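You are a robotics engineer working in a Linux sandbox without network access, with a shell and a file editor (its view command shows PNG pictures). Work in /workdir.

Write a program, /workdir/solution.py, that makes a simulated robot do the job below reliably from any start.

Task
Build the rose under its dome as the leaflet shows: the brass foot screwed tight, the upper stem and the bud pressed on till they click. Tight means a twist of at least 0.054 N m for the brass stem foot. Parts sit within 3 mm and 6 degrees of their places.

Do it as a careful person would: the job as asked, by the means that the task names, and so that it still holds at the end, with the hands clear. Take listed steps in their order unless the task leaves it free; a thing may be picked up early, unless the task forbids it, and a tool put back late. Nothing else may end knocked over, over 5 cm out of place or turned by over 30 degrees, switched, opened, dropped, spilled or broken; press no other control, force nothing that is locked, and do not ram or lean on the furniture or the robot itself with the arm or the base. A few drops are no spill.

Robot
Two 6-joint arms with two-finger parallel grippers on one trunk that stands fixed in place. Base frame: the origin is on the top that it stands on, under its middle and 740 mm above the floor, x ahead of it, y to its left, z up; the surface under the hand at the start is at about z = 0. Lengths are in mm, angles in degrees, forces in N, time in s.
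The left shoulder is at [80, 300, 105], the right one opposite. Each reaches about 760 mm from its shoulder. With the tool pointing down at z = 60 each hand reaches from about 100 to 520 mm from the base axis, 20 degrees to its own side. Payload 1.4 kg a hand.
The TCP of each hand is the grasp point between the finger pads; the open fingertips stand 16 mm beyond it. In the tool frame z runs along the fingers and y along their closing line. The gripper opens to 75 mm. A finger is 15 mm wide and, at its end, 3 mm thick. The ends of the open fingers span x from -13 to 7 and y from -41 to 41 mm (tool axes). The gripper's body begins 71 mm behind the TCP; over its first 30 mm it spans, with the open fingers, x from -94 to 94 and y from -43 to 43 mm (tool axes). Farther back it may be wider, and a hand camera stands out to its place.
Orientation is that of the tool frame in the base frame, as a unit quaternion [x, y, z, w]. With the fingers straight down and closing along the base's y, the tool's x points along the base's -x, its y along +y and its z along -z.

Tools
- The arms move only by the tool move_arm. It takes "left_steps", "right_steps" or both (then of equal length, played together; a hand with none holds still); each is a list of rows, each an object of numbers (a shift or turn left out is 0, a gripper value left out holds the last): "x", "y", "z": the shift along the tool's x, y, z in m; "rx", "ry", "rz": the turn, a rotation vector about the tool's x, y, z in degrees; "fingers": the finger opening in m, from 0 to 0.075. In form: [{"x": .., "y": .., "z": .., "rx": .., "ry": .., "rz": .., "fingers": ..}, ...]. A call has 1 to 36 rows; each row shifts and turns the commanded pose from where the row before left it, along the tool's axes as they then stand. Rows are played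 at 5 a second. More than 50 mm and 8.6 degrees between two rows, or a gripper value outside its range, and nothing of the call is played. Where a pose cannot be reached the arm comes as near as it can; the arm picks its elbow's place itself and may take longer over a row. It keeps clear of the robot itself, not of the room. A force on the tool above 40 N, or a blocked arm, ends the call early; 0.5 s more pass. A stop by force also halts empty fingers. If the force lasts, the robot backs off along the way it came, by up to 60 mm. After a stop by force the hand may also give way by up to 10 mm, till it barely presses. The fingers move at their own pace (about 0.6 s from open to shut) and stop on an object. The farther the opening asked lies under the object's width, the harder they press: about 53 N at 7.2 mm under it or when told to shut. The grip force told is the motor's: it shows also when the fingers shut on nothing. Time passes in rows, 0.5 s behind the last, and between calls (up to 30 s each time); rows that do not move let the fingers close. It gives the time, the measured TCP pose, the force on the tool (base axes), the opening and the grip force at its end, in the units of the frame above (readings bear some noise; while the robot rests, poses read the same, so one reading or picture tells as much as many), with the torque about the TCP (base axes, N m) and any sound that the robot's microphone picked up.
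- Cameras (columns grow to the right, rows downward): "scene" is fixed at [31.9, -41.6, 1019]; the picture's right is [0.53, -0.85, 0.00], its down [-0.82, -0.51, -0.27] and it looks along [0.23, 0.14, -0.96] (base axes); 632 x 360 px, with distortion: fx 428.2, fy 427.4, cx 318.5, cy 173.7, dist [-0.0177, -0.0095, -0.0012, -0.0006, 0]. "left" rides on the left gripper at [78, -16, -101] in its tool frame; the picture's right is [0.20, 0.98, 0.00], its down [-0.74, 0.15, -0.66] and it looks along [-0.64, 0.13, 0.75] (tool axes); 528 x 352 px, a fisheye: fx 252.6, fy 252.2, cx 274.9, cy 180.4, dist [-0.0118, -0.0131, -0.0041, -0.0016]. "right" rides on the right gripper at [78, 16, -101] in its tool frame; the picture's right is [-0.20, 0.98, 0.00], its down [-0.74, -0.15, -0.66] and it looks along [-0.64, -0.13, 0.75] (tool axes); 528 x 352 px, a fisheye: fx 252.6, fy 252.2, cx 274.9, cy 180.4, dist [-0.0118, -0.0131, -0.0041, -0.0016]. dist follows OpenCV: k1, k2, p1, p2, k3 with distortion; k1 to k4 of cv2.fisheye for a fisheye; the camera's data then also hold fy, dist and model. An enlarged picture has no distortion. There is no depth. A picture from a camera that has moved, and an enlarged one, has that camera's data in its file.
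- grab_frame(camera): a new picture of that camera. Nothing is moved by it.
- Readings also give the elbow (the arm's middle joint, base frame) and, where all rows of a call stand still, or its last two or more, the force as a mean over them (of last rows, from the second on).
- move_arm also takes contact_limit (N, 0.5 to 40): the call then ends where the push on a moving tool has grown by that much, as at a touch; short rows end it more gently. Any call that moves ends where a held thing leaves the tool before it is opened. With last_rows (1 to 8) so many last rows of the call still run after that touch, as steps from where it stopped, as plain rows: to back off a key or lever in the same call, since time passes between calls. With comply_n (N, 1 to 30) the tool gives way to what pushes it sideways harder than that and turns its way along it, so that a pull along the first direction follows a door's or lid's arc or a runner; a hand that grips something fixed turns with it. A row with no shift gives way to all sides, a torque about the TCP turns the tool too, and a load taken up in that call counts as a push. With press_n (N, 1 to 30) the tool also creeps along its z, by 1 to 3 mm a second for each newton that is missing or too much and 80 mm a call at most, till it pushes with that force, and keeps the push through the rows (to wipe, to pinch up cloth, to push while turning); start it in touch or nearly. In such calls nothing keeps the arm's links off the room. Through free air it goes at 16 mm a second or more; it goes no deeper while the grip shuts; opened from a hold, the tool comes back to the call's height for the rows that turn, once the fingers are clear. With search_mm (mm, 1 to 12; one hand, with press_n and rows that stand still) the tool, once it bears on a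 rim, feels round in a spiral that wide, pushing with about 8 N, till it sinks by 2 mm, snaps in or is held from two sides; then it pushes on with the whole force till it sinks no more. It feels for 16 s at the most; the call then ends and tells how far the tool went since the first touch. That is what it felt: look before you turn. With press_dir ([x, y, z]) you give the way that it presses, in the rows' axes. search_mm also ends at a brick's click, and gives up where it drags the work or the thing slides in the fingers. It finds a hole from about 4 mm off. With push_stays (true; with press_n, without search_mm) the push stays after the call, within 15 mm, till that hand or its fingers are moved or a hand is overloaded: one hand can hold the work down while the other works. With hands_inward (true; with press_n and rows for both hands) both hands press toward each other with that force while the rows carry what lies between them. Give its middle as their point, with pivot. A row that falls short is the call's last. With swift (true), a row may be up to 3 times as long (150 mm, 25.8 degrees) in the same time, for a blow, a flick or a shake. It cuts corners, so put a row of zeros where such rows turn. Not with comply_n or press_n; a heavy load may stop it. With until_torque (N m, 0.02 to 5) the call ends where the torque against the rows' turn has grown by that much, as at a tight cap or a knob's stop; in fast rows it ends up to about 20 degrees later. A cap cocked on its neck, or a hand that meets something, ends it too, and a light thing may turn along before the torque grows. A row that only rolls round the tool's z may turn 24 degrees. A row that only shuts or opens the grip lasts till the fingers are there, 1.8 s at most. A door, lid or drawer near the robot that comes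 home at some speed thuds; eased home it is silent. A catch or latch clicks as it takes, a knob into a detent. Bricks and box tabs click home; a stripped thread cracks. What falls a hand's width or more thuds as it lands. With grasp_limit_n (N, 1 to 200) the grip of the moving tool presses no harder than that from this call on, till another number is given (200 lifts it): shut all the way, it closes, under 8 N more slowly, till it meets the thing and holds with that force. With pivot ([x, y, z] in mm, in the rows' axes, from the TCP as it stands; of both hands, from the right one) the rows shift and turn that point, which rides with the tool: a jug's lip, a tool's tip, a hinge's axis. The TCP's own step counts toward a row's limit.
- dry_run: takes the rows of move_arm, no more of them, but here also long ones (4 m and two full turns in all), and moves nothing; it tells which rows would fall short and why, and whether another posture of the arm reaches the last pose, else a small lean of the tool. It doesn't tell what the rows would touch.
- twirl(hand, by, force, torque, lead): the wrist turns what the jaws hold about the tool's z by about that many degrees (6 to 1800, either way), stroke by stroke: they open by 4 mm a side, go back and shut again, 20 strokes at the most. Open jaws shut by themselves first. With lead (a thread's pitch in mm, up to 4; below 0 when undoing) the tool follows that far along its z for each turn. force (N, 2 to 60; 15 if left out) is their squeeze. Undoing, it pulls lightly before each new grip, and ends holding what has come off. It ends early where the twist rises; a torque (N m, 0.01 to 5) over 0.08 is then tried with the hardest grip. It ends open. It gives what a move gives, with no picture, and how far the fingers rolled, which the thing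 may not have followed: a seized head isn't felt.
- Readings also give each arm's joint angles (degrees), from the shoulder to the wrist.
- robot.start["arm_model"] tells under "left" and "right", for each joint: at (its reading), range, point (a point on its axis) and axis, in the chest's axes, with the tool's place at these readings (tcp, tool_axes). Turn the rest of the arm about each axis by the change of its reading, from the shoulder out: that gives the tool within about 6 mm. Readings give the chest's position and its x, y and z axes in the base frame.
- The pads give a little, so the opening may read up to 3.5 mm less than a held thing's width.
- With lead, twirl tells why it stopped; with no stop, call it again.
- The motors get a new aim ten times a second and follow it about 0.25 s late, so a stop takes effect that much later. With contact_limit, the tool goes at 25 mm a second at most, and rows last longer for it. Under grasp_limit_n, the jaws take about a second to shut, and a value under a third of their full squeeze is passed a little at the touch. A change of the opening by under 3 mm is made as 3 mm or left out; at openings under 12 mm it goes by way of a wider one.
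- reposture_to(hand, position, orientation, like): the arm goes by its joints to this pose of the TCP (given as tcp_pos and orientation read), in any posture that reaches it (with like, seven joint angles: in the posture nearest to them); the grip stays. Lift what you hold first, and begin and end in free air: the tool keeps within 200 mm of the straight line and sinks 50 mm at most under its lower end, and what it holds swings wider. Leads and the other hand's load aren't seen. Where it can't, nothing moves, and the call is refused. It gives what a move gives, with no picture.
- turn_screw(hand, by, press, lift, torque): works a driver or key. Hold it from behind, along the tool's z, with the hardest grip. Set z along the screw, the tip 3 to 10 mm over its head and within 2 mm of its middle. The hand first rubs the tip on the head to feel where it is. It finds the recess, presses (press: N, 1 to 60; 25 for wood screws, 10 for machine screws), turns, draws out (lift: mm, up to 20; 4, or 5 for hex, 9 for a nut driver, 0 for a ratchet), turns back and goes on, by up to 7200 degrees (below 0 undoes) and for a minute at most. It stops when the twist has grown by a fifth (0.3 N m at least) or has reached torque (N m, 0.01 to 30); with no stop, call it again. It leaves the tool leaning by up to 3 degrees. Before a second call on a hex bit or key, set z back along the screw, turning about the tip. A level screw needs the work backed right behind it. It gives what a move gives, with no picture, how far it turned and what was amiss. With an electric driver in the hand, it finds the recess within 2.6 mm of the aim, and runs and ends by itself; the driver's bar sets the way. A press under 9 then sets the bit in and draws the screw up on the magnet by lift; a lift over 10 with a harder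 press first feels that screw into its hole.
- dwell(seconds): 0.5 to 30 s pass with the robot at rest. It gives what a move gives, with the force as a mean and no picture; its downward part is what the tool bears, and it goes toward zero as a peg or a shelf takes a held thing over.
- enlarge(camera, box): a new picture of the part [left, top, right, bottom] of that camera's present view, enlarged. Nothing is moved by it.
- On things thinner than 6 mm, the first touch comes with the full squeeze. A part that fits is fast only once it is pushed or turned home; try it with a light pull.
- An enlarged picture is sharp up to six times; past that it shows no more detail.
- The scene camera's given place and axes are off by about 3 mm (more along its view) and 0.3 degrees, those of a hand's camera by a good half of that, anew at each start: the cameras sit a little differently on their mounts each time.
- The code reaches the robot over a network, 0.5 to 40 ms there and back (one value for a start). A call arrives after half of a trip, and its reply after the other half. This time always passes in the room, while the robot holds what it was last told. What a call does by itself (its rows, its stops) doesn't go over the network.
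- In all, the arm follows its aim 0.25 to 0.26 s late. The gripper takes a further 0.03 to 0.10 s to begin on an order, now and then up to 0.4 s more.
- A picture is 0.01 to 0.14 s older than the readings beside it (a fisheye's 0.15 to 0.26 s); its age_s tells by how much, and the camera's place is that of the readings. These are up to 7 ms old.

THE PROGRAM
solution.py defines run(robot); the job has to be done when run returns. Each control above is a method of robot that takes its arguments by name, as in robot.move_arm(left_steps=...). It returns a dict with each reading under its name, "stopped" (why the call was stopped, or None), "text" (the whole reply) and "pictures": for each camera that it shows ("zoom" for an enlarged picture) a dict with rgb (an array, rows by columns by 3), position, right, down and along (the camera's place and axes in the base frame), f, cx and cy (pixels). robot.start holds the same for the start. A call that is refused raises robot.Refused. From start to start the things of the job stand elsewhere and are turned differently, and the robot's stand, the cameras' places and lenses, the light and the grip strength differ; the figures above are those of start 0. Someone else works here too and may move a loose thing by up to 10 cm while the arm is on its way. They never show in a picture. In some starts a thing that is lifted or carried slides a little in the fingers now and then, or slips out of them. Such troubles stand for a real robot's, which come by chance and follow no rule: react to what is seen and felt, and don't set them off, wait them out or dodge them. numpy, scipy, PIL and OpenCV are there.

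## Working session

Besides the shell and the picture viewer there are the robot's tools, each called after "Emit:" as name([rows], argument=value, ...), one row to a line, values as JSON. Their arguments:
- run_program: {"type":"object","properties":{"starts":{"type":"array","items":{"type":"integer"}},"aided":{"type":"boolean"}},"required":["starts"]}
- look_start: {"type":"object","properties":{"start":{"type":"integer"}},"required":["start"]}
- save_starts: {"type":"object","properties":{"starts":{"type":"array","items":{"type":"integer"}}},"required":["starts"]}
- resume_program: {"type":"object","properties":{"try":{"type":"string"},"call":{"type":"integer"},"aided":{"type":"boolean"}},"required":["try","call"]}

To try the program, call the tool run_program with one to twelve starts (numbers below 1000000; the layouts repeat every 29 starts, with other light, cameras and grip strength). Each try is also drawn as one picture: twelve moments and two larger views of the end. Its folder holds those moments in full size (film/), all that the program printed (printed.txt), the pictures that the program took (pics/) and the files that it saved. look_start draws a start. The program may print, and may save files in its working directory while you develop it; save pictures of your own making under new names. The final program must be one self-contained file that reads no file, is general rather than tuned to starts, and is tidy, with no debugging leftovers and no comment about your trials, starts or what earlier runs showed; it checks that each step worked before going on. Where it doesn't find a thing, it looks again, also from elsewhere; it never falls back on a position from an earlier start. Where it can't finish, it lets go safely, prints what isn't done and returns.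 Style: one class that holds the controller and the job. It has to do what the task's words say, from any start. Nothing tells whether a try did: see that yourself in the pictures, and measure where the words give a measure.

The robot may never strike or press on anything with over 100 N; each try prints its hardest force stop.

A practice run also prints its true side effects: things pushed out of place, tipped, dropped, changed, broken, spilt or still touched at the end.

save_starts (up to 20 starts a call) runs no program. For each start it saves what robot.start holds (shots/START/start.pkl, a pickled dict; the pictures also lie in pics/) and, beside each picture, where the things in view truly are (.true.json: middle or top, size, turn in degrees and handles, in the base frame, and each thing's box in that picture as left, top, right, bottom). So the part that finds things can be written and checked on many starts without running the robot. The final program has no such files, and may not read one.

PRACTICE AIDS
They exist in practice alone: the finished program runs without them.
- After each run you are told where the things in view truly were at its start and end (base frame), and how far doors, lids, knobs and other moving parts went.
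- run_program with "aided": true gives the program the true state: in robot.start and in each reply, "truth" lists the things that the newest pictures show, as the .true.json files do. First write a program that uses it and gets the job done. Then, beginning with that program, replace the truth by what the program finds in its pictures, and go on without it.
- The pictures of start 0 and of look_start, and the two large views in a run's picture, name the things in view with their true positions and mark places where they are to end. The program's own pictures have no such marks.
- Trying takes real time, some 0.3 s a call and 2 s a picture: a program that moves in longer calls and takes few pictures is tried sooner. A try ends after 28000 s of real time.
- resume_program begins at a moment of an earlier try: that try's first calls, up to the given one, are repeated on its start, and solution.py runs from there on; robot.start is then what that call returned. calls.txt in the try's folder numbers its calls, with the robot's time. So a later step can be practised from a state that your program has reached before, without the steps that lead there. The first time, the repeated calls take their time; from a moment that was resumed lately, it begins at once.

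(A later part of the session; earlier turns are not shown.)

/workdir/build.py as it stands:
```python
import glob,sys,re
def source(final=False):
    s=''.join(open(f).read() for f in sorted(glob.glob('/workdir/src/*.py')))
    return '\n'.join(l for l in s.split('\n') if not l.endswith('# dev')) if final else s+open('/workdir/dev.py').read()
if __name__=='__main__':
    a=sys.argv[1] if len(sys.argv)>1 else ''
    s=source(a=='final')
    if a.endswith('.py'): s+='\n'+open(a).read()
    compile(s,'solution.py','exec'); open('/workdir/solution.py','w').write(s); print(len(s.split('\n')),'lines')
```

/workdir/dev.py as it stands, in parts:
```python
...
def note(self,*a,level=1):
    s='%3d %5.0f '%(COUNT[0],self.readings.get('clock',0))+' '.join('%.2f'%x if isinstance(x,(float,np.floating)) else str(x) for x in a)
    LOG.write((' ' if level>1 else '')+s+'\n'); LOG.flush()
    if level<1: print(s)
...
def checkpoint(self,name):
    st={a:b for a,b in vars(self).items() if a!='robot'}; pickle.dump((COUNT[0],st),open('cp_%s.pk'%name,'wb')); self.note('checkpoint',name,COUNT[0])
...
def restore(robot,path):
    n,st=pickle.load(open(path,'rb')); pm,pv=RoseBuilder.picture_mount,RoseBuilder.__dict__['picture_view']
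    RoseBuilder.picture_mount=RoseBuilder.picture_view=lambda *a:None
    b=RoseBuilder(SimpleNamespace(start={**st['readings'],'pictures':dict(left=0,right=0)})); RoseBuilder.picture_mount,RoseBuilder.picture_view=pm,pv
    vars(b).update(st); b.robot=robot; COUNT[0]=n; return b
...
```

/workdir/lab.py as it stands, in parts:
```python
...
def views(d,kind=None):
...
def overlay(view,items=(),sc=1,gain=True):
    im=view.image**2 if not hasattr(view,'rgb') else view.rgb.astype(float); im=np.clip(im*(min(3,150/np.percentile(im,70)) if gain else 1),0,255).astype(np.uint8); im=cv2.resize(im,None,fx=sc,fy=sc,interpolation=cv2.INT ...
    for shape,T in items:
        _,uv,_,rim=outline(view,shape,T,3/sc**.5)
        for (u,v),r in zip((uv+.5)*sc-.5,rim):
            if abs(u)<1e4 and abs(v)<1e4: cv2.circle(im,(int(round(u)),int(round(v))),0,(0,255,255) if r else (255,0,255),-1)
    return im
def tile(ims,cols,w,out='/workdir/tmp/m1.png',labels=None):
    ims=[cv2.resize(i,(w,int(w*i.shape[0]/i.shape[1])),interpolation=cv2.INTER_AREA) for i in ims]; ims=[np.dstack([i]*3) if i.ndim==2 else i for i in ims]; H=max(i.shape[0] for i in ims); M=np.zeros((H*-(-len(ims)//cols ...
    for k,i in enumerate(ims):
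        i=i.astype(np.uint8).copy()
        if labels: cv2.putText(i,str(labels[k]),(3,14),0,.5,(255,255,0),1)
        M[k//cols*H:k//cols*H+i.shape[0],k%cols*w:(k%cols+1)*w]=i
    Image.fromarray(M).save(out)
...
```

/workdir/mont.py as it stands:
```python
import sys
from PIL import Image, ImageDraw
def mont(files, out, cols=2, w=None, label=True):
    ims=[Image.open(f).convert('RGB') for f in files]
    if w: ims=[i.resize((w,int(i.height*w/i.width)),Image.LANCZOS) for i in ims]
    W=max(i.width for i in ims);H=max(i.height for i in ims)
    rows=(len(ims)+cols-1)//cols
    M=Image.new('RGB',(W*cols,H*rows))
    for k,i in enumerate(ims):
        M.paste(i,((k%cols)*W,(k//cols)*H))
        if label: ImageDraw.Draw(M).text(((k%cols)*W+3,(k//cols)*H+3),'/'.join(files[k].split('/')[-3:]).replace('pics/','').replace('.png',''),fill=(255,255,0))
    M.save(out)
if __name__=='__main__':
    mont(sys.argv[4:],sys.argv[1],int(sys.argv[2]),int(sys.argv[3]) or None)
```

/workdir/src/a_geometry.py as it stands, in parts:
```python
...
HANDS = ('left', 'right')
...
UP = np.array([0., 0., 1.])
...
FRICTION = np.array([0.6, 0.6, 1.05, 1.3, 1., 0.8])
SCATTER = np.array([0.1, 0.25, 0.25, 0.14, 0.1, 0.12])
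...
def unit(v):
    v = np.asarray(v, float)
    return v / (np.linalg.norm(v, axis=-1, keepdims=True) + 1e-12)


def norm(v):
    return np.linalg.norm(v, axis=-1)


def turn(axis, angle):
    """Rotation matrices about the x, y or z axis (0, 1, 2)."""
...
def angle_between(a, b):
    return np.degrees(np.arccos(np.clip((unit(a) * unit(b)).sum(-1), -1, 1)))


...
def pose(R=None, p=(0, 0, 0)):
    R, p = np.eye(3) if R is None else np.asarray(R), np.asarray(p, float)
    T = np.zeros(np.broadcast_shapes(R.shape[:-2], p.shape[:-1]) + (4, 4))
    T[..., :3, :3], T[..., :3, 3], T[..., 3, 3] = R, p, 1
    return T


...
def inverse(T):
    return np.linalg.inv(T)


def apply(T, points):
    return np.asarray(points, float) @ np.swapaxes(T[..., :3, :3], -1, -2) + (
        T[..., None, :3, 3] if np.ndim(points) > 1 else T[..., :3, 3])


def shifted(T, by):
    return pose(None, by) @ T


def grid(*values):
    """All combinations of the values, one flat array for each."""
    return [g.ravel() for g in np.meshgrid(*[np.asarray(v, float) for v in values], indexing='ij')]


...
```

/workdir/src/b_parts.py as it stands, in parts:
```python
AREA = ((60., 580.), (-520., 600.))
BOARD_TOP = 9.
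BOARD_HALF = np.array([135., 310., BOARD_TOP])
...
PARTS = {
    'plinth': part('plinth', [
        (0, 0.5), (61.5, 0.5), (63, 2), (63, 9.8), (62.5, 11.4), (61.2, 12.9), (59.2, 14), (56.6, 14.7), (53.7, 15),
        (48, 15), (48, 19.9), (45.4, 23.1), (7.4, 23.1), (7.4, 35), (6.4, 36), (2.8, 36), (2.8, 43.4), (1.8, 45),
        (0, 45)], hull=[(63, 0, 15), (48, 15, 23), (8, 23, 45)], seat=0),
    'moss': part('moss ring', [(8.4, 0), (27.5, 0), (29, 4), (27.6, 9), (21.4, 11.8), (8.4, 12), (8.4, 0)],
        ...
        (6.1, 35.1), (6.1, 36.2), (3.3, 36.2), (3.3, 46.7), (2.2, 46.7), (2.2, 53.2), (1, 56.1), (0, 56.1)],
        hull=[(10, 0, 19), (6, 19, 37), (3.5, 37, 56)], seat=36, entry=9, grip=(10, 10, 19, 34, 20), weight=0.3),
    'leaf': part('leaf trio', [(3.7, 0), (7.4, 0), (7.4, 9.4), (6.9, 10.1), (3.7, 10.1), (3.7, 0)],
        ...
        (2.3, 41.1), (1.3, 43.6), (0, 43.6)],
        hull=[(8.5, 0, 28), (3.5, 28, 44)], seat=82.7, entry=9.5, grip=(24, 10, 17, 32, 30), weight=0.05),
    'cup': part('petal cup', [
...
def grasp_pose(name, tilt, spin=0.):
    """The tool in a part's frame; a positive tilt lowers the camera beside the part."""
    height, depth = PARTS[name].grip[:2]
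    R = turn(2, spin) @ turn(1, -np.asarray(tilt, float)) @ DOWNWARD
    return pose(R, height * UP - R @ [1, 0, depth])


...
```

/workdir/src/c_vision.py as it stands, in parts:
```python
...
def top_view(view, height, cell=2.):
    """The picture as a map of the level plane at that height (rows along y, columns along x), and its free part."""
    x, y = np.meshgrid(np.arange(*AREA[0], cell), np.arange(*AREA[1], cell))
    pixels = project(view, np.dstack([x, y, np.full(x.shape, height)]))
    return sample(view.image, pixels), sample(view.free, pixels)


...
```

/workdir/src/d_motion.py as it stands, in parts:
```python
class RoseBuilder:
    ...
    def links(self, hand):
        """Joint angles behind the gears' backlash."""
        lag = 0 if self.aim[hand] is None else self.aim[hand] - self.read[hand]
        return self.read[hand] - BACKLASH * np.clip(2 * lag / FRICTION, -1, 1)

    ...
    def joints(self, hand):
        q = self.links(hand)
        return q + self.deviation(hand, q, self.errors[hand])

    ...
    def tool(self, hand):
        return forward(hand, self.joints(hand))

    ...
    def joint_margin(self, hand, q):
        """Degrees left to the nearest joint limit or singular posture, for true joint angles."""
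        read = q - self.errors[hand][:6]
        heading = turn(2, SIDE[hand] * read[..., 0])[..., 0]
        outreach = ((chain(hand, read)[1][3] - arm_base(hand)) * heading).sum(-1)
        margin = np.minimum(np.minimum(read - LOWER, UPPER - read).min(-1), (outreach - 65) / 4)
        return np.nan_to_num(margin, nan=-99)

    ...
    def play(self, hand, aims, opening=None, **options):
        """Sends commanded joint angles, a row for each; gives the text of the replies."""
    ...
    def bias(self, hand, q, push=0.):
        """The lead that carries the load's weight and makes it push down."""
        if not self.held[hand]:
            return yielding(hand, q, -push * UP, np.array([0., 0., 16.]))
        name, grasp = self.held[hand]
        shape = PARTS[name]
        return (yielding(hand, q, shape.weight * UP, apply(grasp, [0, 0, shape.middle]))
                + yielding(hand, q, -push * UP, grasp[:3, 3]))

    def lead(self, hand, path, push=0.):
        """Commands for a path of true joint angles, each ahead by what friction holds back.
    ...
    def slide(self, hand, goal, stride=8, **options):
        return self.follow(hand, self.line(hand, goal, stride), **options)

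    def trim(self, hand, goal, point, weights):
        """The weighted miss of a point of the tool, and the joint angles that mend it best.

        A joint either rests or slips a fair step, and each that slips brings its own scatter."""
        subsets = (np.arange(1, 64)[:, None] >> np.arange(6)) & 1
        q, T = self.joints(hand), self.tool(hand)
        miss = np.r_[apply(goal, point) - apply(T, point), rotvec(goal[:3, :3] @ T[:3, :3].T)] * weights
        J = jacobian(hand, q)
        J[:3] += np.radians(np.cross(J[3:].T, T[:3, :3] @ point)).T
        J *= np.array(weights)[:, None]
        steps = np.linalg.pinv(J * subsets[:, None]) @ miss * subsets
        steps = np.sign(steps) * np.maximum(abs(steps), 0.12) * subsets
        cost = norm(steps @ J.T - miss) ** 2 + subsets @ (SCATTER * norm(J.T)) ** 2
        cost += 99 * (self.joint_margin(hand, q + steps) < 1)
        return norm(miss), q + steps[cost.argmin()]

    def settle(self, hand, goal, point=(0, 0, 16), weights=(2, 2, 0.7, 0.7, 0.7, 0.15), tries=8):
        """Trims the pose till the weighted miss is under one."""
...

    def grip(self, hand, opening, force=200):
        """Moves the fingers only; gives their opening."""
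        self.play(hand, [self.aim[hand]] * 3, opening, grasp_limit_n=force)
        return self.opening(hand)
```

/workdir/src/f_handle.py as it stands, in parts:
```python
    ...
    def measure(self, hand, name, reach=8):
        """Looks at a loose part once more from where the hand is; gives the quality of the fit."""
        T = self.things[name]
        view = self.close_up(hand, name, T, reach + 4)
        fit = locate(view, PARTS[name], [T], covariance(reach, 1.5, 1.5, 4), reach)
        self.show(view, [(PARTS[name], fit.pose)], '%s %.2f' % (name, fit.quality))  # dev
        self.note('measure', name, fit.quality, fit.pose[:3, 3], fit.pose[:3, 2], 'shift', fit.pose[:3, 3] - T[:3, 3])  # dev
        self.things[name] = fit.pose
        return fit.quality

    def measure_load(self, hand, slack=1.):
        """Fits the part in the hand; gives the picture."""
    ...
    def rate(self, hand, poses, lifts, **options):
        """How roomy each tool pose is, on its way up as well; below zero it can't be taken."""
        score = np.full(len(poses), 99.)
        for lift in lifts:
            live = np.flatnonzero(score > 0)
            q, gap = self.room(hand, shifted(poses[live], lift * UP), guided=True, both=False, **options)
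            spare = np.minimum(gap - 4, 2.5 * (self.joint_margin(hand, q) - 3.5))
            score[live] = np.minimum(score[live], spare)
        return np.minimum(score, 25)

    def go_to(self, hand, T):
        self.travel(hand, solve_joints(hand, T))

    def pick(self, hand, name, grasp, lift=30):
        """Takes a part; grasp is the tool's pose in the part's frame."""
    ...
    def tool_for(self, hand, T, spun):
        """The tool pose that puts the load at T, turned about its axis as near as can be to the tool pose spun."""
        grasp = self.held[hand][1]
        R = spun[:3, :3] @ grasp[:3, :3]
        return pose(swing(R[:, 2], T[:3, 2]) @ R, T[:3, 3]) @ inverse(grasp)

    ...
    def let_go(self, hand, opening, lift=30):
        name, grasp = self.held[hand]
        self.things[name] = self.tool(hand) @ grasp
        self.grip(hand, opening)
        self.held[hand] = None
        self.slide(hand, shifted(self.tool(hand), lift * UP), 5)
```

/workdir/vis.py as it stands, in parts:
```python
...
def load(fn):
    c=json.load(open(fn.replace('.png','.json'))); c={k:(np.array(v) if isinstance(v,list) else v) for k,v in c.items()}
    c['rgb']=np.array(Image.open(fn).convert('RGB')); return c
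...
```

```bash
cd /workdir; cat runs/020_start9/dev.log | cut -c1-200 | head -30; python mont.py tmp/m1.png 4 480 $(ls runs/020_start9/v0*.jpg | sed -n '1,6p;16p')
```

```text
 85   220 measure moss 0.41 [271.33 160.84   7.83] [-0.01  0.02  1.  ] shift [ 2.33  3.84 -1.17]
 87   223 measure moss 0.40 [271.23 160.75   8.17] [-0.01  0.02  1.  ] shift [-0.1  -0.09  0.34]
 91   233 gripped moss 56.00 6.60 miss [ 0.19 -0.34  0.2 ]
 93   236 load moss 0.45 [ 0.75 -0.47 19.6 ] [ 0.03 -0.   -1.  ] shift [-0.11 -0.7   0.38]
 95   243 load moss 0.45 [ 0.82 -0.45 19.58] [ 0.03 -0.01 -1.  ] shift [ 0.08  0.02 -0.01]
 96   243 base 0.78 [311.2   54.38   8.91] [0.01 0.01 1.  ] shift [-1.27  0.47 -0.09]
 96   243 offset moss [ 0.54 -0.32 35.85] 0.35
105   262 load moss 0.46 [ 0.84 -0.44 19.55] [ 0.03 -0.01 -1.  ] shift [ 0.02  0.01 -0.04]
106   262 base 0.78 [311.3   54.43   9.01] [0.01 0.01 1.  ] shift [0.1  0.05 0.1 ]
106   262 offset moss [-0.29  0.48 28.71] 1.77
115   281 load moss 0.46 [ 0.87 -0.44 19.53] [ 0.03 -0.01 -1.  ] shift [ 0.02  0.   -0.02]
116   281 base 0.78 [310.98  54.38   9.1 ] [0.01 0.01 1.  ] shift [-0.33 -0.06  0.09]
116   281 offset moss [ 0.21 -0.13 29.16] 1.76
125   300 load moss 0.45 [ 0.87 -0.45 19.53] [ 0.03 -0.01 -1.  ] shift [ 0.   -0.01  0.  ]
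126   300 base 0.78 [311.03  54.31   8.93] [0.01 0.01 1.  ] shift [ 0.06 -0.07 -0.17]
126   300 offset moss [ 0.83  0.19 28.99] 1.73
135   322   down moss push 0.00 [-0.21  0.3  26.5 ] ft [-1.2, 1.3, 1.3] w 56.00
136   325   down moss push 0.00 [-0.08  0.71 22.82] ft [-3.1, 3.3, -0.7] w 56.00
137   328   down moss push 0.00 [ 0.   -0.45 19.32] ft [-1.1, 1.5, -0.3] w 56.00
138   330   down moss push 0.00 [-0.71 -0.01 15.79] ft [-3.2, 2.8, 0.1] w 56.00
139   333   down moss push 0.00 [ 0.02  1.06 13.76] ft [3.3, -3.6, 1.3] w 56.00
140   335   down moss push 0.00 [-0.81 -0.36 10.2 ] ft [-0.7, 1.4, 1.3] w 56.00
141   338   down moss push 0.00 [ 0.35 -0.21  7.27] ft [-1.9, 2.5, -0.7] w 56.00
142   340   down moss push 0.00 [-0.04 -0.03  4.18] ft [0.2, 0.7, 0.3] w 56.00
143   343   down moss push 0.00 [ 0.12 -0.06  2.05] ft [-0.4, 0.5, 0.9] w 56.00
144   345   down moss push 0.00 [-0.04 -0.14  0.08] ft [0.6, -0.5, 1.6] w 56.00
147   350 base 0.68 [311.22  54.05   8.95] [0.01 0.01 1.  ] shift [ 0.18 -0.26  0.02]
148   356 checkpoint moss 148
```

View /workdir/tmp/m1.png

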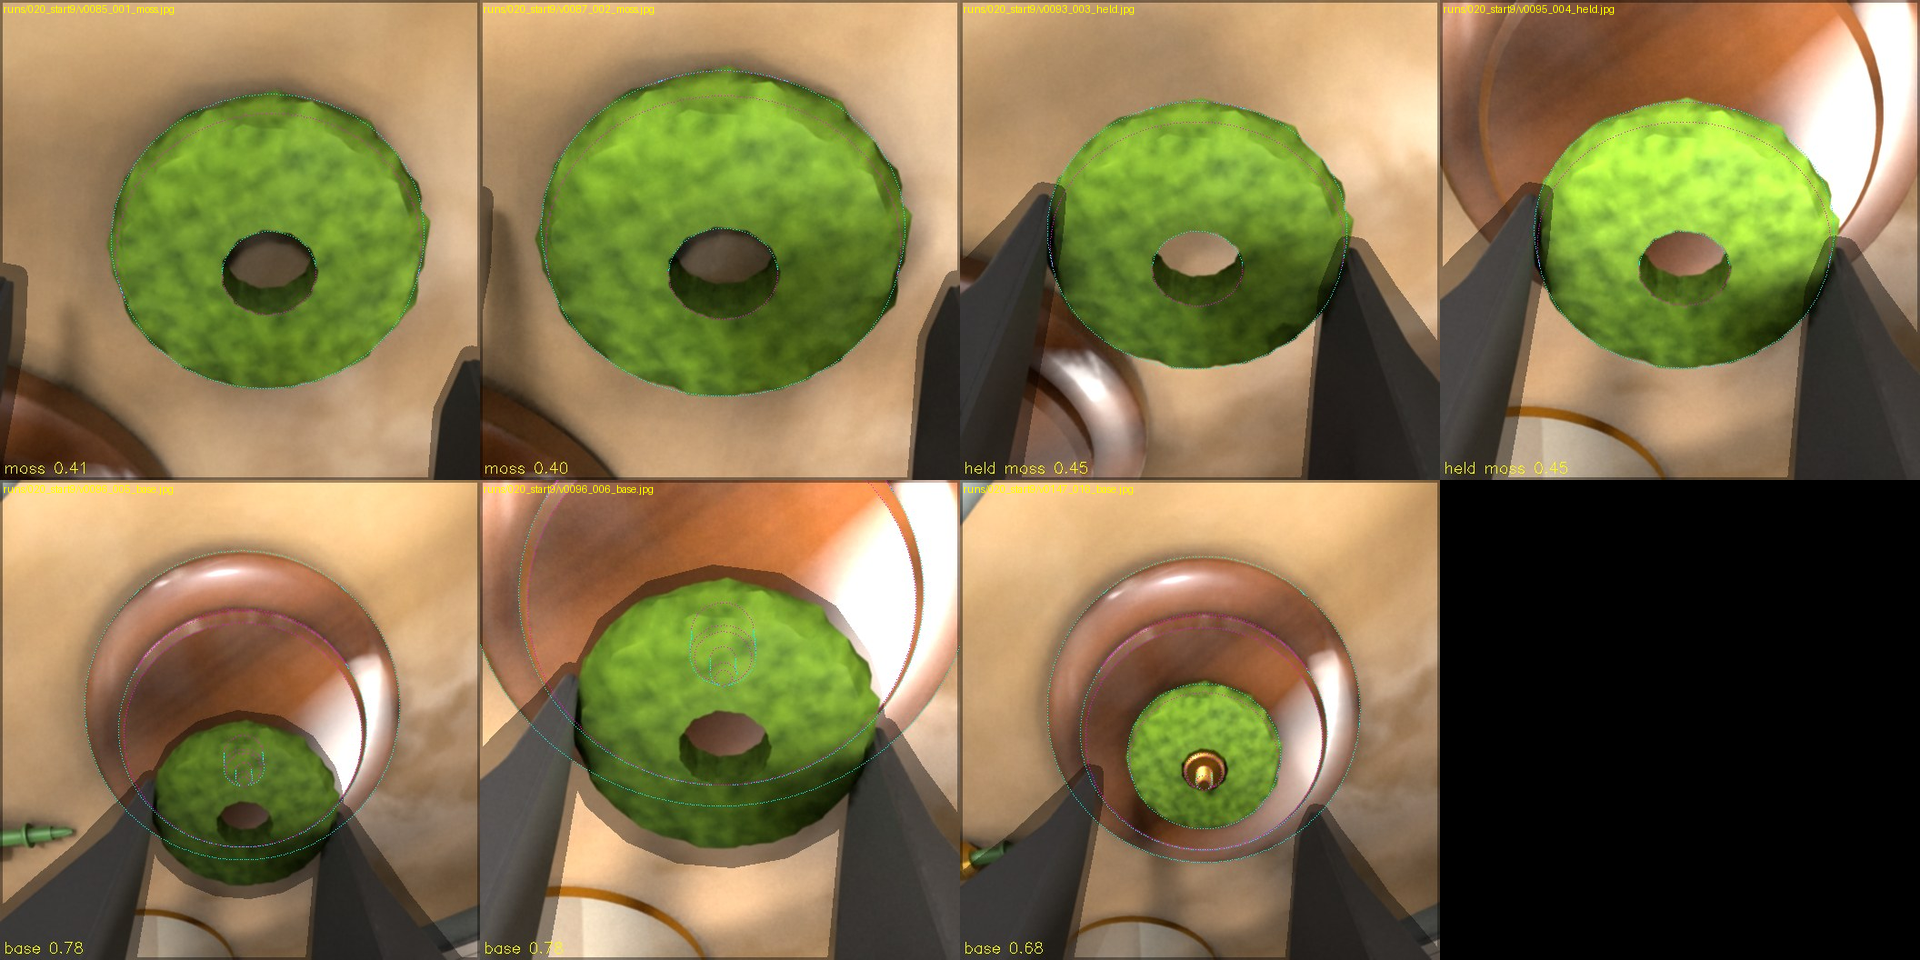

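```bash
cd /workdir; cat > tmp/a.py <<'E'
exec(open('/workdir/lab.py').read())
ims=[];labs=[]
for d in ('runs/013_start9','runs/013_start0','runs/008_start4'):
    vs=views(d,'fish')
    for v in vs[:4]:
        v.image=overlay(v).astype(np.float32); im,fr=top_view(v,9,1.); im=(im*(.4+.6*fr[...,None])).astype(np.uint8)
        ims.append(np.ascontiguousarray(im.transpose(1,0,2)[::-1,::-1])); labs.append('%s %d'%(d,v.call))
tile(ims[:8],2,1000,labels=labs)
E
python tmp/a.py
```

```text
(no output)
```

View /workdir/tmp/m1.png

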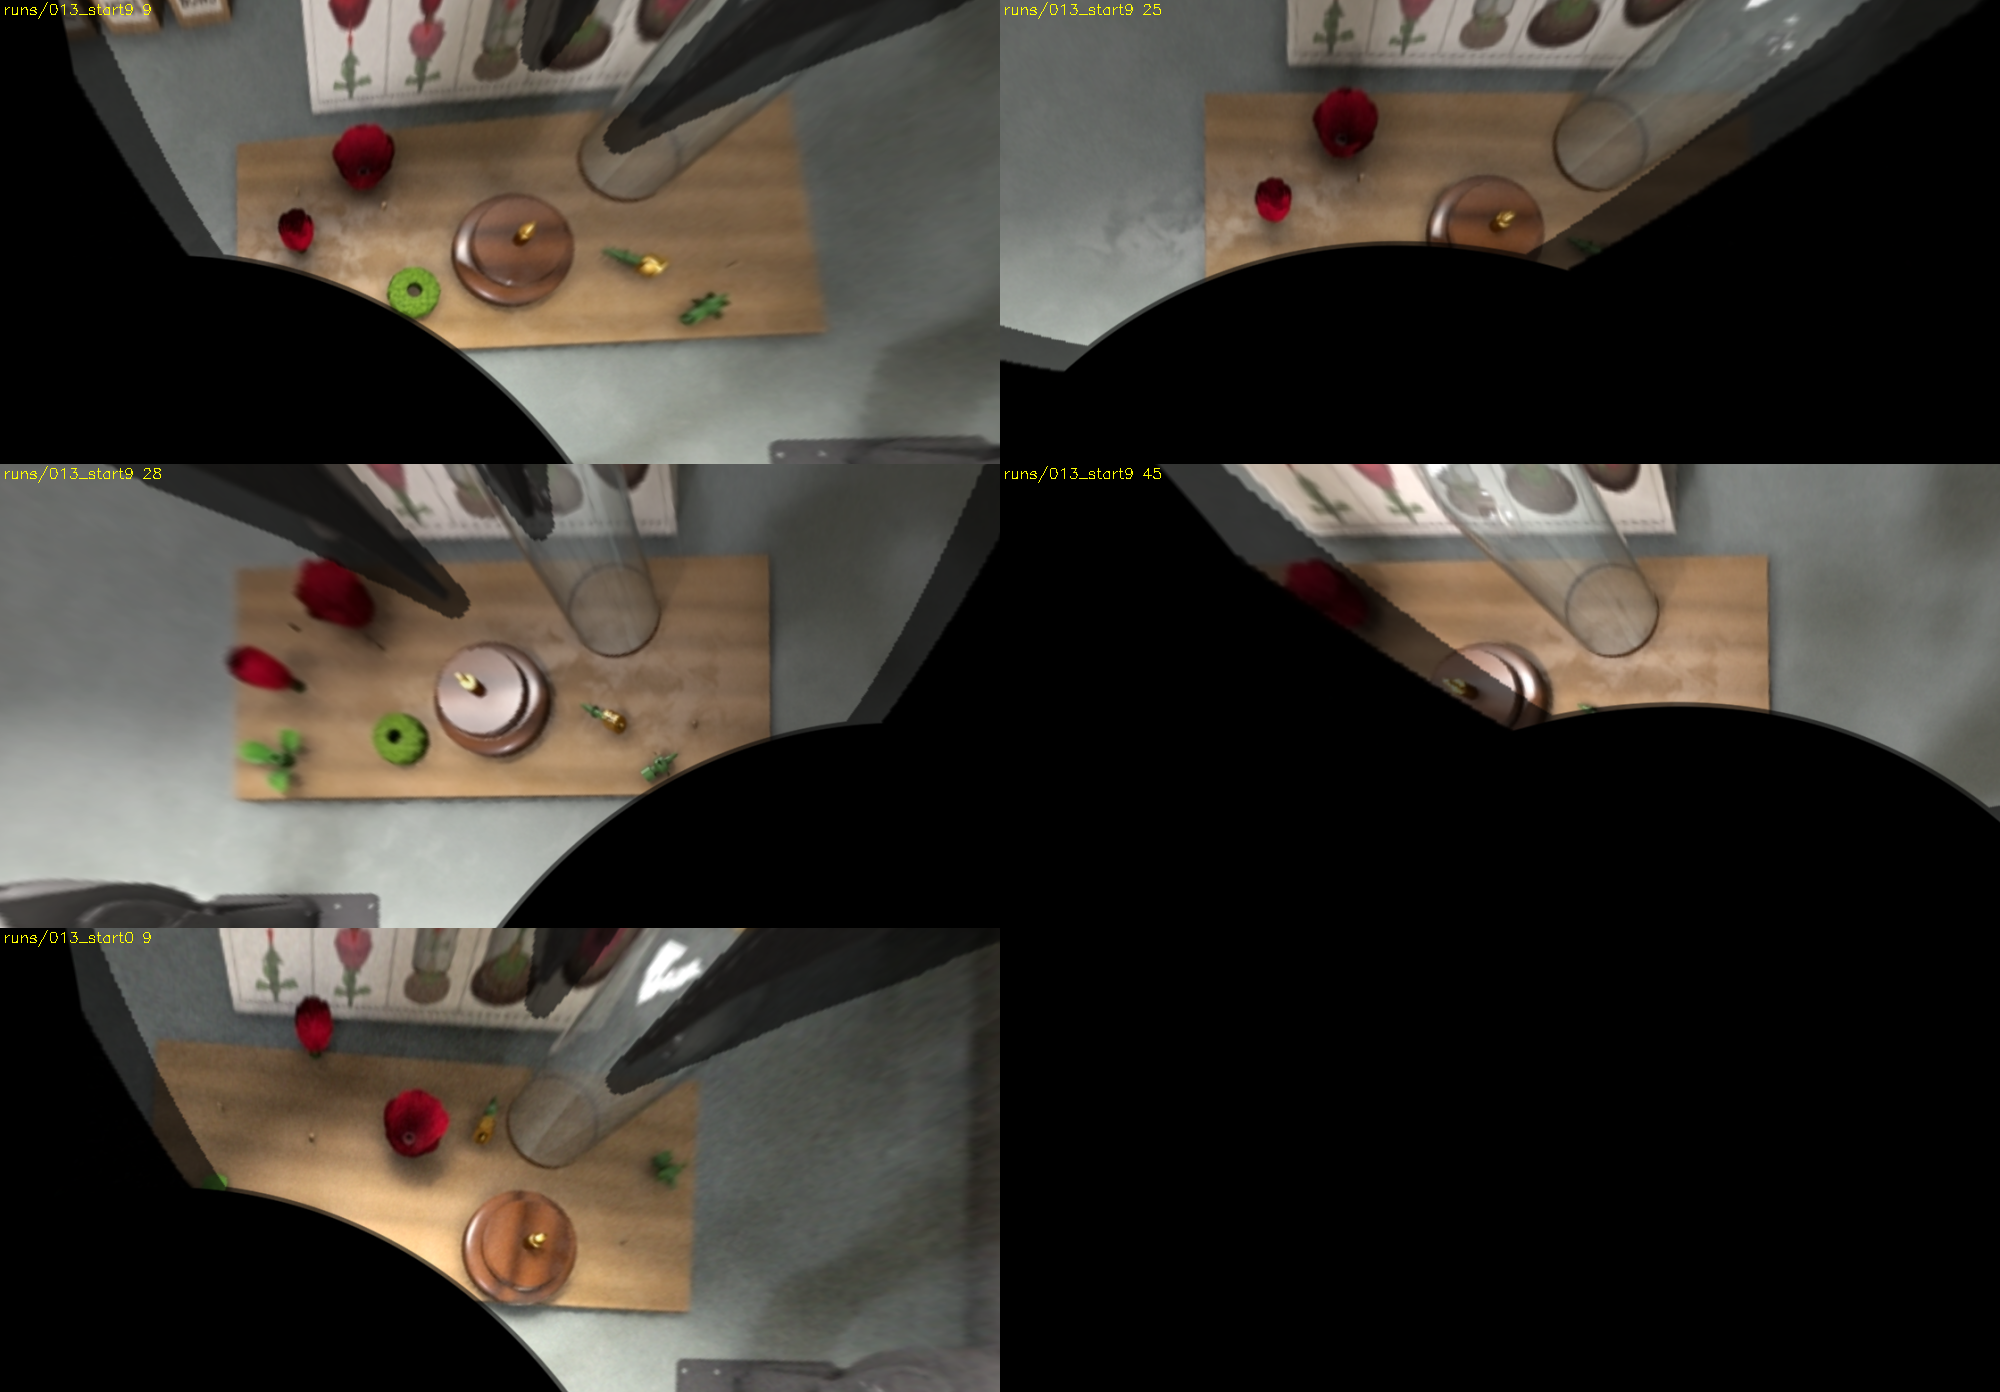

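```bash
cd /workdir; python - <<'E'
p='/workdir/src/d_motion.py'; s=open(p).read()
s=s.replace('''        cost = norm(steps @ J.T - miss) ** 2 + subsets @ (SCATTER * norm(J.T)) ** 2
''','''        cost = norm(steps @ J.T - miss) ** 2 + 0.06 * subsets @ (SCATTER * norm(J.T)) ** 2
''')
s=s.replace('''    def grip(self, hand''','''    def relax(self, hand):
        """Takes the strain out of the joints, so that the hand stays put when it lets go."""
        self.biased[hand] = self.bias(hand, self.joints(hand))
        lag = np.clip(self.aim[hand] - self.links(hand) - self.biased[hand], -0.4 * FRICTION, 0.4 * FRICTION)
        self.play(hand, list(np.linspace(self.aim[hand], self.links(hand) + self.biased[hand] + lag, 5)[1:]))

    def grip(self, hand''')
open(p,'w').write(s)
p='/workdir/src/f_handle.py'; s=open(p).read()
s=s.replace('''        name, grasp = self.held[hand]
        self.things[name] = self.tool(hand) @ grasp
        self.grip(hand, opening)
        self.held[hand] = None
''','''        name, grasp = self.held[hand]
        self.things[name] = self.tool(hand) @ grasp
        self.held[hand] = None
        self.relax(hand)
        self.grip(hand, opening)
''')
s+='''
    def put_down(self, hand, T, lift=25):
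        """Sets the load down at T and lets go."""
        name = self.held[hand][0]
        spun = T @ inverse(self.held[hand][1])
        self.go_to(hand, shifted(spun, lift * UP))
        self.measure_load(hand)
        goal = self.tool_for(hand, T, spun)
        self.slide(hand, shifted(goal, 7 * UP), 4)
        self.settle(hand, shifted(goal, 4 * UP), weights=(0.4, 0.4, 0.5, 0.7, 0.7, 0.1))
        self.slide(hand, shifted(goal, -2.5 * UP), 1.5, learn=False)
        self.note('down', name, self.tool(hand)[:3, 3] - goal[:3, 3], self.readings[hand + '_ft_force'], level=0)  # dev
        self.let_go(hand, PARTS[name].grip[3], lift)

    def free_spots(self, name, room):
        """Places on the board with so much room round them, the roomiest first."""
        x, y = grid(np.arange(-100, 101, 25), np.arange(-275, 276, 25))
        spots = apply(self.board, np.c_[x, y, np.full(len(x), BOARD_TOP)])
        gaps = np.min([norm(spots[:, :2] - apply(T, [0, 0, PARTS[other].middle])[:2])
                       - np.hypot(PARTS[other].radius, 15) for other, T in self.things.items() if other != name], 0)
        return spots[[k for k in np.argsort(-gaps) if gaps[k] > room]]
'''
open(p,'w').write(s)
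E
cat > x6.py <<'E'
def lying(name,spot,yaw):
    tilt,h={'foot':(97.5,9.7),'stem':(86,7.1)}[name]
    return pose(turn(2,yaw)@turn(1,tilt),spot+h*UP)
def upright_frame(T):
    z=T[:3,2]; y=unit(np.cross(UP,z)); return pose(np.c_[np.cross(y,z),y,z],T[:3,3])
def plan_stand(b,h,name,T):
    o=dict(opening=PARTS[name].grip[3],load=None,ignore=[name]); out=[]
    for sign in (1,-1):
        tilts=sign*np.arange(36,72,2.); G=grasp_pose(name,tilts,0 if sign>0 else 180)
        s=b.rate(h,T@G,(0,30),**o); out+= [(t,g,v) for t,g,v in zip(tilts,G,s) if v>0]
    return out
def run(robot):
    b=restore(robot,'/workdir/runs/020_start9/cp_moss.pk'); h='right'; n='foot'
    try:
        Tf,Ts=pickle.load(open('/workdir/tmp/lying.pk','rb')); b.things['foot']=upright_frame(Tf); b.things['stem']=upright_frame(Ts)
        o=dict(opening=PARTS[n].grip[3],load=None,ignore=[n])
        for hh in HANDS:
          for sp in (0,180):
            tilts=np.arange(-130,131,4.); s=b.rate(hh,b.things[n]@grasp_pose(n,tilts,sp),(0,30),**o); print(hh,sp,[(int(t),int(v)) for t,v in zip(tilts,s) if v>0])
        spots=b.free_spots(n,45); print(len(spots))
        for th in (48,52,56,-58,-62,-66):
            yaw,k=grid(np.arange(0,360,15),range(len(spots))); L=np.array([lying(n,spots[int(i)],y) for y,i in zip(yaw,k)])
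            s=b.rate(h,L@grasp_pose(n,th,180 if th>0 else 0),(0,30),**o); j=s.argmax(); print('lying',th,(s>0).sum(),s[j],spots[int(k[j])],yaw[j])
        for th in (34,38,42,-34,-38,-42,46,50):
            s=b.rate(h,pose(None,spots[k.astype(int)])@grasp_pose(n,th,yaw),(0,30),**o); j=s.argmax(); print('stand',th,(s>0).sum(),s[j],spots[int(k[j])],yaw[j])
    except Exception: traceback.print_exc(file=sys.stdout)
E
cat > off.py <<'E'
# run an experiment's planning offline (no robot)
import sys; exec(open('/workdir/lab.py').read()); exec(open(sys.argv[1]).read()); t=time.time(); run(None); print('time',time.time()-t)
E
python off.py x6.py
```

```text
left 0 []
left 180 [(-98, 7), (-94, 17), (-90, 23), (-86, 20), (-82, 17), (-78, 14), (-74, 12), (-70, 10), (-66, 6)]
right 0 [(82, 6), (86, 10), (90, 11), (94, 13), (98, 11), (102, 8), (106, 7), (110, 6), (114, 7), (118, 10), (122, 11), (126, 9), (130, 8)]
right 180 []
54
lying 48 0 -103.79398764773782 [440. 125.   9.] 270.0
lying 52 0 -103.0 [290. 225.   9.] 210.0
lying 56 0 -104.361711342614 [415. 125.   9.] 270.0
lying -58 0 -180.42246521132853 [ 440. -200.    9.] 195.0
lying -62 0 -178.32205105104038 [ 440. -200.    9.] 195.0
lying -66 0 -175.24143354319705 [ 440. -200.    9.] 195.0
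stand 34 433 12.187666641605126 [265. -50.   9.] 60.0
stand 38 412 11.28991715064016 [ 265. -200.    9.] 330.0
stand 42 397 10.789745889362882 [265. -75.   9.] 90.0
stand -34 217 12.568247941870379 [ 315. -225.    9.] 255.0
stand -38 184 11.649391846961684 [ 390. -200.    9.] 255.0
stand -42 123 8.959697524450535 [ 265. -225.    9.] 165.0
stand 46 366 10.689589641881982 [ 340. -175.    9.] 45.0
stand 50 236 8.591553494884145 [ 340. -225.    9.] 75.0
time 1.259918212890625
```

```bash
cd /workdir; sed -i 's/grasp_pose(n,th,180 if th>0 else 0)/grasp_pose(n,th,0 if th>0 else 180)/; s/for th in (48,52,56,-58,-62,-66)/for th in (54,58,62,66,-46,-50,-54,-58)/; s/for th in (34,38,42,-34,-38,-42,46,50)/for th in (-38,-42,-46,46,50,54)/' x6.py; python off.py x6.py | tail -16
```

```text
54
lying 54 0 -4.876356024366025 [ 365. -225.    9.] 300.0
lying 58 0 -4.514787441932967 [ 365. -225.    9.] 285.0
lying 62 0 -3.743859921385324 [ 240. -200.    9.] 285.0
lying 66 0 -2.572823592393303 [ 290. -175.    9.] 345.0
lying -46 0 -4.359986831405799 [ 290. -225.    9.] 180.0
lying -50 0 -4.824671887550874 [ 340. -200.    9.] 225.0
lying -54 0 -4.876356024365812 [290. 225.   9.] 210.0
lying -58 0 -4.51478744193286 [ 290. -225.    9.] 195.0
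stand -38 184 11.649391846961684 [ 390. -200.    9.] 255.0
stand -42 123 8.959697524450535 [ 265. -225.    9.] 165.0
stand -46 0 -6.716646616837766 [ 240. -200.    9.] 270.0
stand 46 366 10.689589641881982 [ 340. -175.    9.] 45.0
stand 50 236 8.591553494884145 [ 340. -225.    9.] 75.0
stand 54 0 -6.787871121183848 [ 265. -200.    9.] 0.0
time 1.456878662109375
```

```bash
cd /workdir; sed -i 's/grip=(10, 10, 19, 34, 20)/grip=(9, 12.3, 19, 34, 20)/; s/grip=(24, 10, 17, 32, 30)/grip=(23.5, 12.3, 17, 32, 30)/' src/b_parts.py; python off.py x6.py | tail -16
```

```text
54
lying 54 114 3.4360906140707925 [ 290. -225.    9.] 165.0
lying 58 185 14.384794437872142 [ 240. -200.    9.] 300.0
lying 62 216 16.12069509602649 [ 240. -200.    9.] 270.0
lying 66 246 18.17048305579477 [ 290. -100.    9.] 270.0
lying -46 240 2.7661167464946743 [ 240. -225.    9.] 150.0
lying -50 357 11.521982446632894 [ 340. -175.    9.] 255.0
lying -54 377 12.581400017737046 [415. 125.   9.] 180.0
lying -58 413 13.962486116748469 [ 240. -225.    9.] 255.0
stand -38 191 19.706566684976487 [ 240. -225.    9.] 285.0
stand -42 122 10.32156473287688 [ 340. -175.    9.] 270.0
stand -46 0 -5.568917553582187 [ 240. -225.    9.] 285.0
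stand 46 364 16.48122125230702 [ 290. -225.    9.] 60.0
stand 50 245 9.309170748302709 [ 290. -200.    9.] 330.0
stand 54 0 -6.26001200077479 [ 290. -175.    9.] 15.0
time 1.7600853443145752
```

```bash
cd /workdir; python - <<'E'
p='/workdir/src/b_parts.py'; s=open(p).read()
s+='''

def resting(name, spot, yaw, tilt):
    """Poses of a part that touches the floor, its foot over the spot, leaning toward yaw; x then points down."""
    r, h = PARTS[name].profile.T
    a = np.radians(np.asarray(tilt, float))[..., None]
    return pose(turn(2, yaw) @ turn(1, tilt), spot + (r * np.sin(a) - h * np.cos(a)).max(-1)[..., None] * UP)


def tilt_of(T):
    return angle_between(T[:3, 2], UP)


def heading_of(v):
    return np.degrees(np.arctan2(v[..., 1], v[..., 0]))
'''
open(p,'w').write(s)
p='/workdir/src/f_handle.py'; s=open(p).read()
s=s.replace("        self.things[name] = fit.pose\n        return fit.quality","""        self.things[name] = fit.pose
        if 20 < tilt_of(fit.pose) < 160:
            self.things[name] = pose(turn(2, heading_of(fit.pose[:3, 2])) @ turn(1, tilt_of(fit.pose)), fit.pose[:3, 3])
        return fit.quality""")
open(p,'w').write(s)
E
cat > src/g_plan.py <<'E'

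    # ---- Planning ----

    def plan(self, name, grasps, targets, lifts=(0, 30), hands=HANDS):
        """The best hand, grasp and target for a part, or None.

        grasps are (tilt, spins, penalty); targets are poses of the part and their penalties."""
        options = dict(opening=PARTS[name].grip[3], load=None, ignore=[name])
        best, (poses, penalties) = None, targets
        for hand in hands:
            for tilt, spins, penalty in grasps:
                if best and AMPLE - penalty - penalties.min() < best.score:
                    continue
                G = grasp_pose(name, tilt, np.array(spins, float))
                picks = self.rate(hand, self.things[name] @ G, (0, 30), **options)
                g = picks.argmax()
                if picks[g] > 0:
                    places = self.rate(hand, poses @ G[g], lifts, **options)
                    total = np.minimum(np.minimum(places, picks[g]), AMPLE) + 0.05 * (places + picks[g] - 60)
                    total = np.where(places > 0, total - penalties - penalty, -999)
                    k = total.argmax()
                    if places[k] > 0 and (not best or total[k] > best.score):
                        best = SimpleNamespace(score=total[k], hand=hand, grasp=G[g], target=poses[k],
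                                               tool=poses[k] @ G[g])
                        best.info = 'tilt %d pick %.1f place %.1f pen %.1f' % (tilt, picks[g], places[k], penalties[k])  # dev
        self.note('plan', name, best and (best.hand, round(best.score, 1), best.info, best.target[:3, 3], best.target[:3, 2]), level=0)  # dev
        return best

    def plan_standing(self, name):
        """Takes a lying part aslant and stands it up, leaning as little as can be."""
        spots = self.free_spots(name, 45)[:30]
        k, yaw, lean = grid(range(len(spots)), np.arange(0, 360, 30), (0, 4, 8, 12, 16))
        grasps = [(tilt, [180 * (tilt < 0)], 0) for tilt in (-38, -42, -46, -50, -54, 46, 50, 54, 58, 62)]
        return self.plan(name, grasps, (resting(name, spots[k.astype(int)], yaw, lean), 0.04 * lean ** 2))

    def plan_turning(self, name):
        """Lays a lying part down where it is easy to take aslant."""
        spots, tilt = self.free_spots(name, 70)[:30], PARTS[name].lying
        k, yaw = grid(range(len(spots)), np.arange(0, 360, 15))
        poses = resting(name, spots[k.astype(int)], yaw, np.full(len(k), tilt))
        options = dict(opening=PARTS[name].grip[3], load=None, ignore=[name])
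        aslant = [[self.rate(hand, poses @ pose(turn(0, slip)) @ grasp_pose(name, 44 - tilt, 180), (0, 30), **options)
                   for slip in (0,)] for hand in HANDS]
        worth = np.min(aslant, 1).max(0)
        grasps = [(sign * (tilt + lean), [180 * (sign < 0)], 0.1 * abs(lean))
                  for lean in (0, -12, 12, -24, 24) for sign in (1, -1)]
        return self.plan(name, grasps, (poses[worth > 3], np.maximum(10 - worth[worth > 3], 0)))

    def move_part(self, name, plan):
        self.pick(plan.hand, name, plan.grasp)
        self.put_down(plan.hand, plan.target)
E
sed -i 's/^BOARD_TOP = 9\./BOARD_TOP = 9.\nAMPLE = 14./; s/weight=0.3)/weight=0.3, lying=97.5)/; s/grip=(23.5, 12.3, 17, 32, 30), weight=0.05/grip=(23.5, 12.3, 17, 32, 30), weight=0.05, lying=86./' src/b_parts.py
python - <<'E'
p='/workdir/src/f_handle.py'; s=open(p).read()
s=s.replace('''        return np.minimum(score, 25)''','''        return np.minimum(score, 30)''')
s=s.replace('''            spare = np.minimum(gap - 4, 2.5 * (self.joint_margin(hand, q) - 3.5))''','''            spare = np.minimum(gap - 4, 2.5 * (self.joint_margin(hand, q) - 3.5))
            spare = np.minimum(spare, 30 - 0.1 * np.nan_to_num(abs(q[:, 4:] - [90, 0]).sum(1)))''')
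open(p,'w').write(s)
E
cat > x6.py <<'E'
def upright_frame(T): return pose(turn(2,heading_of(T[:3,2]))@turn(1,tilt_of(T)),T[:3,3])
def run(robot):
    b=restore(robot,'/workdir/runs/020_start9/cp_moss.pk'); n='foot'
    try:
        Tf,Ts=pickle.load(open('/workdir/tmp/lying.pk','rb')); b.things['foot']=upright_frame(Tf); b.things['stem']=upright_frame(Ts)
        p=b.plan_standing(n) 
        p=b.plan_turning(n)
        if robot: b.move_part(n,p); b.measure(p.hand,n); b.checkpoint('turned')
        else: b.things[n]=p.target
        p=b.plan_standing(n)
        if robot: b.move_part(n,p); b.things[n]=pose(None,p.target[:3,3]*[1,1,0]+9*UP); b.measure(p.hand,n); b.checkpoint('stood')
    except Exception: traceback.print_exc(file=sys.stdout)
E
python off.py x6.py; python build.py x6.py
```

```text
148   356 plan foot None
148   356 plan foot ('left', np.float64(12.4), 'tilt -85 pick 23.0 place 29.7 pen 0.0', array([440.  , 100.  ,  20.64]), array([-0.86,  0.5 , -0.13]))
148   356 plan foot ('left', np.float64(6.9), 'tilt -54 pick 23.1 place 13.8 pen 5.8', array([415.  , 325.  ,  11.02]), array([ 0.1 , -0.18,  0.98]))
time 0.4768986701965332
1285 lines
```

Emit:
resume_program(try="020_start9", call=148)

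```text
start 9: the program ran to its end; ended at 486 s after 56 calls; force stops 0; side effects: none; picture: runs/021_start9/film.png
truly, at the start (base frame, mm): round plinth middle [310.0, 50.0, 32.0], turned -90.0 degrees; moss ring middle [269.0, 157.0, 15.0], turned -178.0 degrees; leaf trio middle [240.0, 292.0, 16.0], turned -165.0 degrees; petal cup middle [416.0, 207.0, 23.0], turned 75.0 degrees; clear dome middle [412.0, -85.0, 100.0], turned -90.0 degrees; brass stem foot middle [292.0, -71.0, 16.0], turned 132.0 degrees; upper stem middle [234.0, -138.0, 17.0], turned -164.0 degrees; inner bud middle [334.0, 282.0, 29.0], turned -89.0 degrees; rose dome board middle [340.0, 50.0, 9.0], turned -90.0 degrees; rose dome leaflet middle [607.0, 55.0, 133.0], turned -91.0 degrees; kraft stock box middle [688.0, 404.0, 23.0], turned -88.0 degrees; kraft stock box middle [688.0, 496.0, 23.0], turned -94.0 degrees; kraft stock box middle [688.0, 588.0, 23.0], turned -87.0 degrees
truly, at the end (base frame, mm): round plinth middle [310.0, 50.0, 32.0], turned -90.0 degrees; moss ring middle [310.0, 50.0, 38.0], turned 169.0 degrees; leaf trio middle [240.0, 292.0, 16.0], turned -165.0 degrees; petal cup middle [416.0, 207.0, 23.0], turned 75.0 degrees; clear dome middle [412.0, -85.0, 100.0], turned -90.0 degrees; brass stem foot middle [413.0, 318.0, 37.0], turned 98.0 degrees; upper stem middle [234.0, -138.0, 17.0], turned -164.0 degrees; inner bud middle [334.0, 282.0, 29.0], turned -89.0 degrees; rose dome board middle [340.0, 50.0, 9.0], turned -90.0 degrees; kraft stock box middle [688.0, 404.0, 23.0], turned -88.0 degrees; rose dome leaflet middle [607.0, 55.0, 133.0], turned -91.0 degrees; kraft stock box middle [688.0, 496.0, 23.0], turned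 -94.0 degrees; kraft stock box middle [688.0, 588.0, 23.0], turned -87.0 degrees
148   356 plan foot None
148   356 plan foot ('left', np.float64(12.4), 'tilt -85 pick 23.0 place 29.7 pen 0.0', array([440.  , 100.  ,  20.64]), array([-0.86,  0.5 , -0.13]))
166   398 gripped foot 17.10 17.00 miss [-0.62 -0.26  0.94]
173   418 down foot [-0.29  0.29 -1.54] [-1.8, 1.0, 1.5]
177   424 plan foot ('left', np.float64(6.5), 'tilt -54 pick 14.9 place 13.8 pen 5.8', array([415.  , 325.  ,  11.02]), array([ 0.1 , -0.18,  0.98]))
192   458 gripped foot 16.80 20.00 miss [-0.15  0.41 -0.62]
200   480 down foot [-0.94 -0.64 -0.2 ] [-0.8, -1.2, 3.0]
```

```bash
cd /workdir; cat runs/021_start9/dev.log | cut -c1-200 | head -30; python mont.py tmp/m1.png 5 400 $(ls runs/021_start9/v0*.jpg)
```

```text
148   356 plan foot None
148   356 plan foot ('left', np.float64(12.4), 'tilt -85 pick 23.0 place 29.7 pen 0.0', array([440.  , 100.  ,  20.64]), array([-0.86,  0.5 , -0.13]))
152   367 measure foot 0.67 [279.18 -92.07  21.38] [ 0.52  0.84 -0.14] shift [-1.63 -0.82  1.6 ]
154   370 measure foot 0.67 [279.51 -91.54  21.91] [ 0.51  0.85 -0.14] shift [0.33 0.53 0.53]
166   398 gripped foot 17.10 17.00 miss [-0.62 -0.26  0.94]
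168   402 load foot 0.76 [-7.28 -0.55 13.64] [ 1.    0.   -0.08] shift [-0.08 -1.08 -0.18]
170   409 load foot 0.69 [-7.5  -0.48 13.96] [ 1.    0.   -0.08] shift [-0.21  0.07  0.32]
173   418 down foot [-0.29  0.29 -1.54] [-1.8, 1.0, 1.5]
177   424 measure foot 0.64 [440.39 100.11  18.87] [-0.86  0.5  -0.12] shift [ 0.68 -0.18 -0.23]
177   424 checkpoint turned 177
177   424 plan foot ('left', np.float64(6.5), 'tilt -54 pick 14.9 place 13.8 pen 5.8', array([415.  , 325.  ,  11.02]), array([ 0.1 , -0.18,  0.98]))
180   431 measure foot 0.65 [440.76 100.59  18.94] [-0.86  0.49 -0.12] shift [0.36 0.47 0.07]
182   434 measure foot 0.61 [439.24 100.79  19.13] [-0.86  0.49 -0.11] shift [-1.52  0.2   0.19]
192   458 gripped foot 16.80 20.00 miss [-0.15  0.41 -0.62]
194   461 load foot 0.61 [-6.67 -0.75 16.6 ] [ 0.81 -0.   -0.59] shift [ 0.24 -0.73 -0.77]
197   472 load foot 0.65 [-6.93 -0.66 16.95] [ 0.81  0.   -0.59] shift [-0.26  0.08  0.35]
200   480 down foot [-0.94 -0.64 -0.2 ] [-0.8, -1.2, 3.0]
204   486 measure foot 0.65 [414.98 323.69   8.22] [-0.01  0.01  1.  ] shift [-0.02 -1.31 -0.78]
204   486 checkpoint stood 204
```

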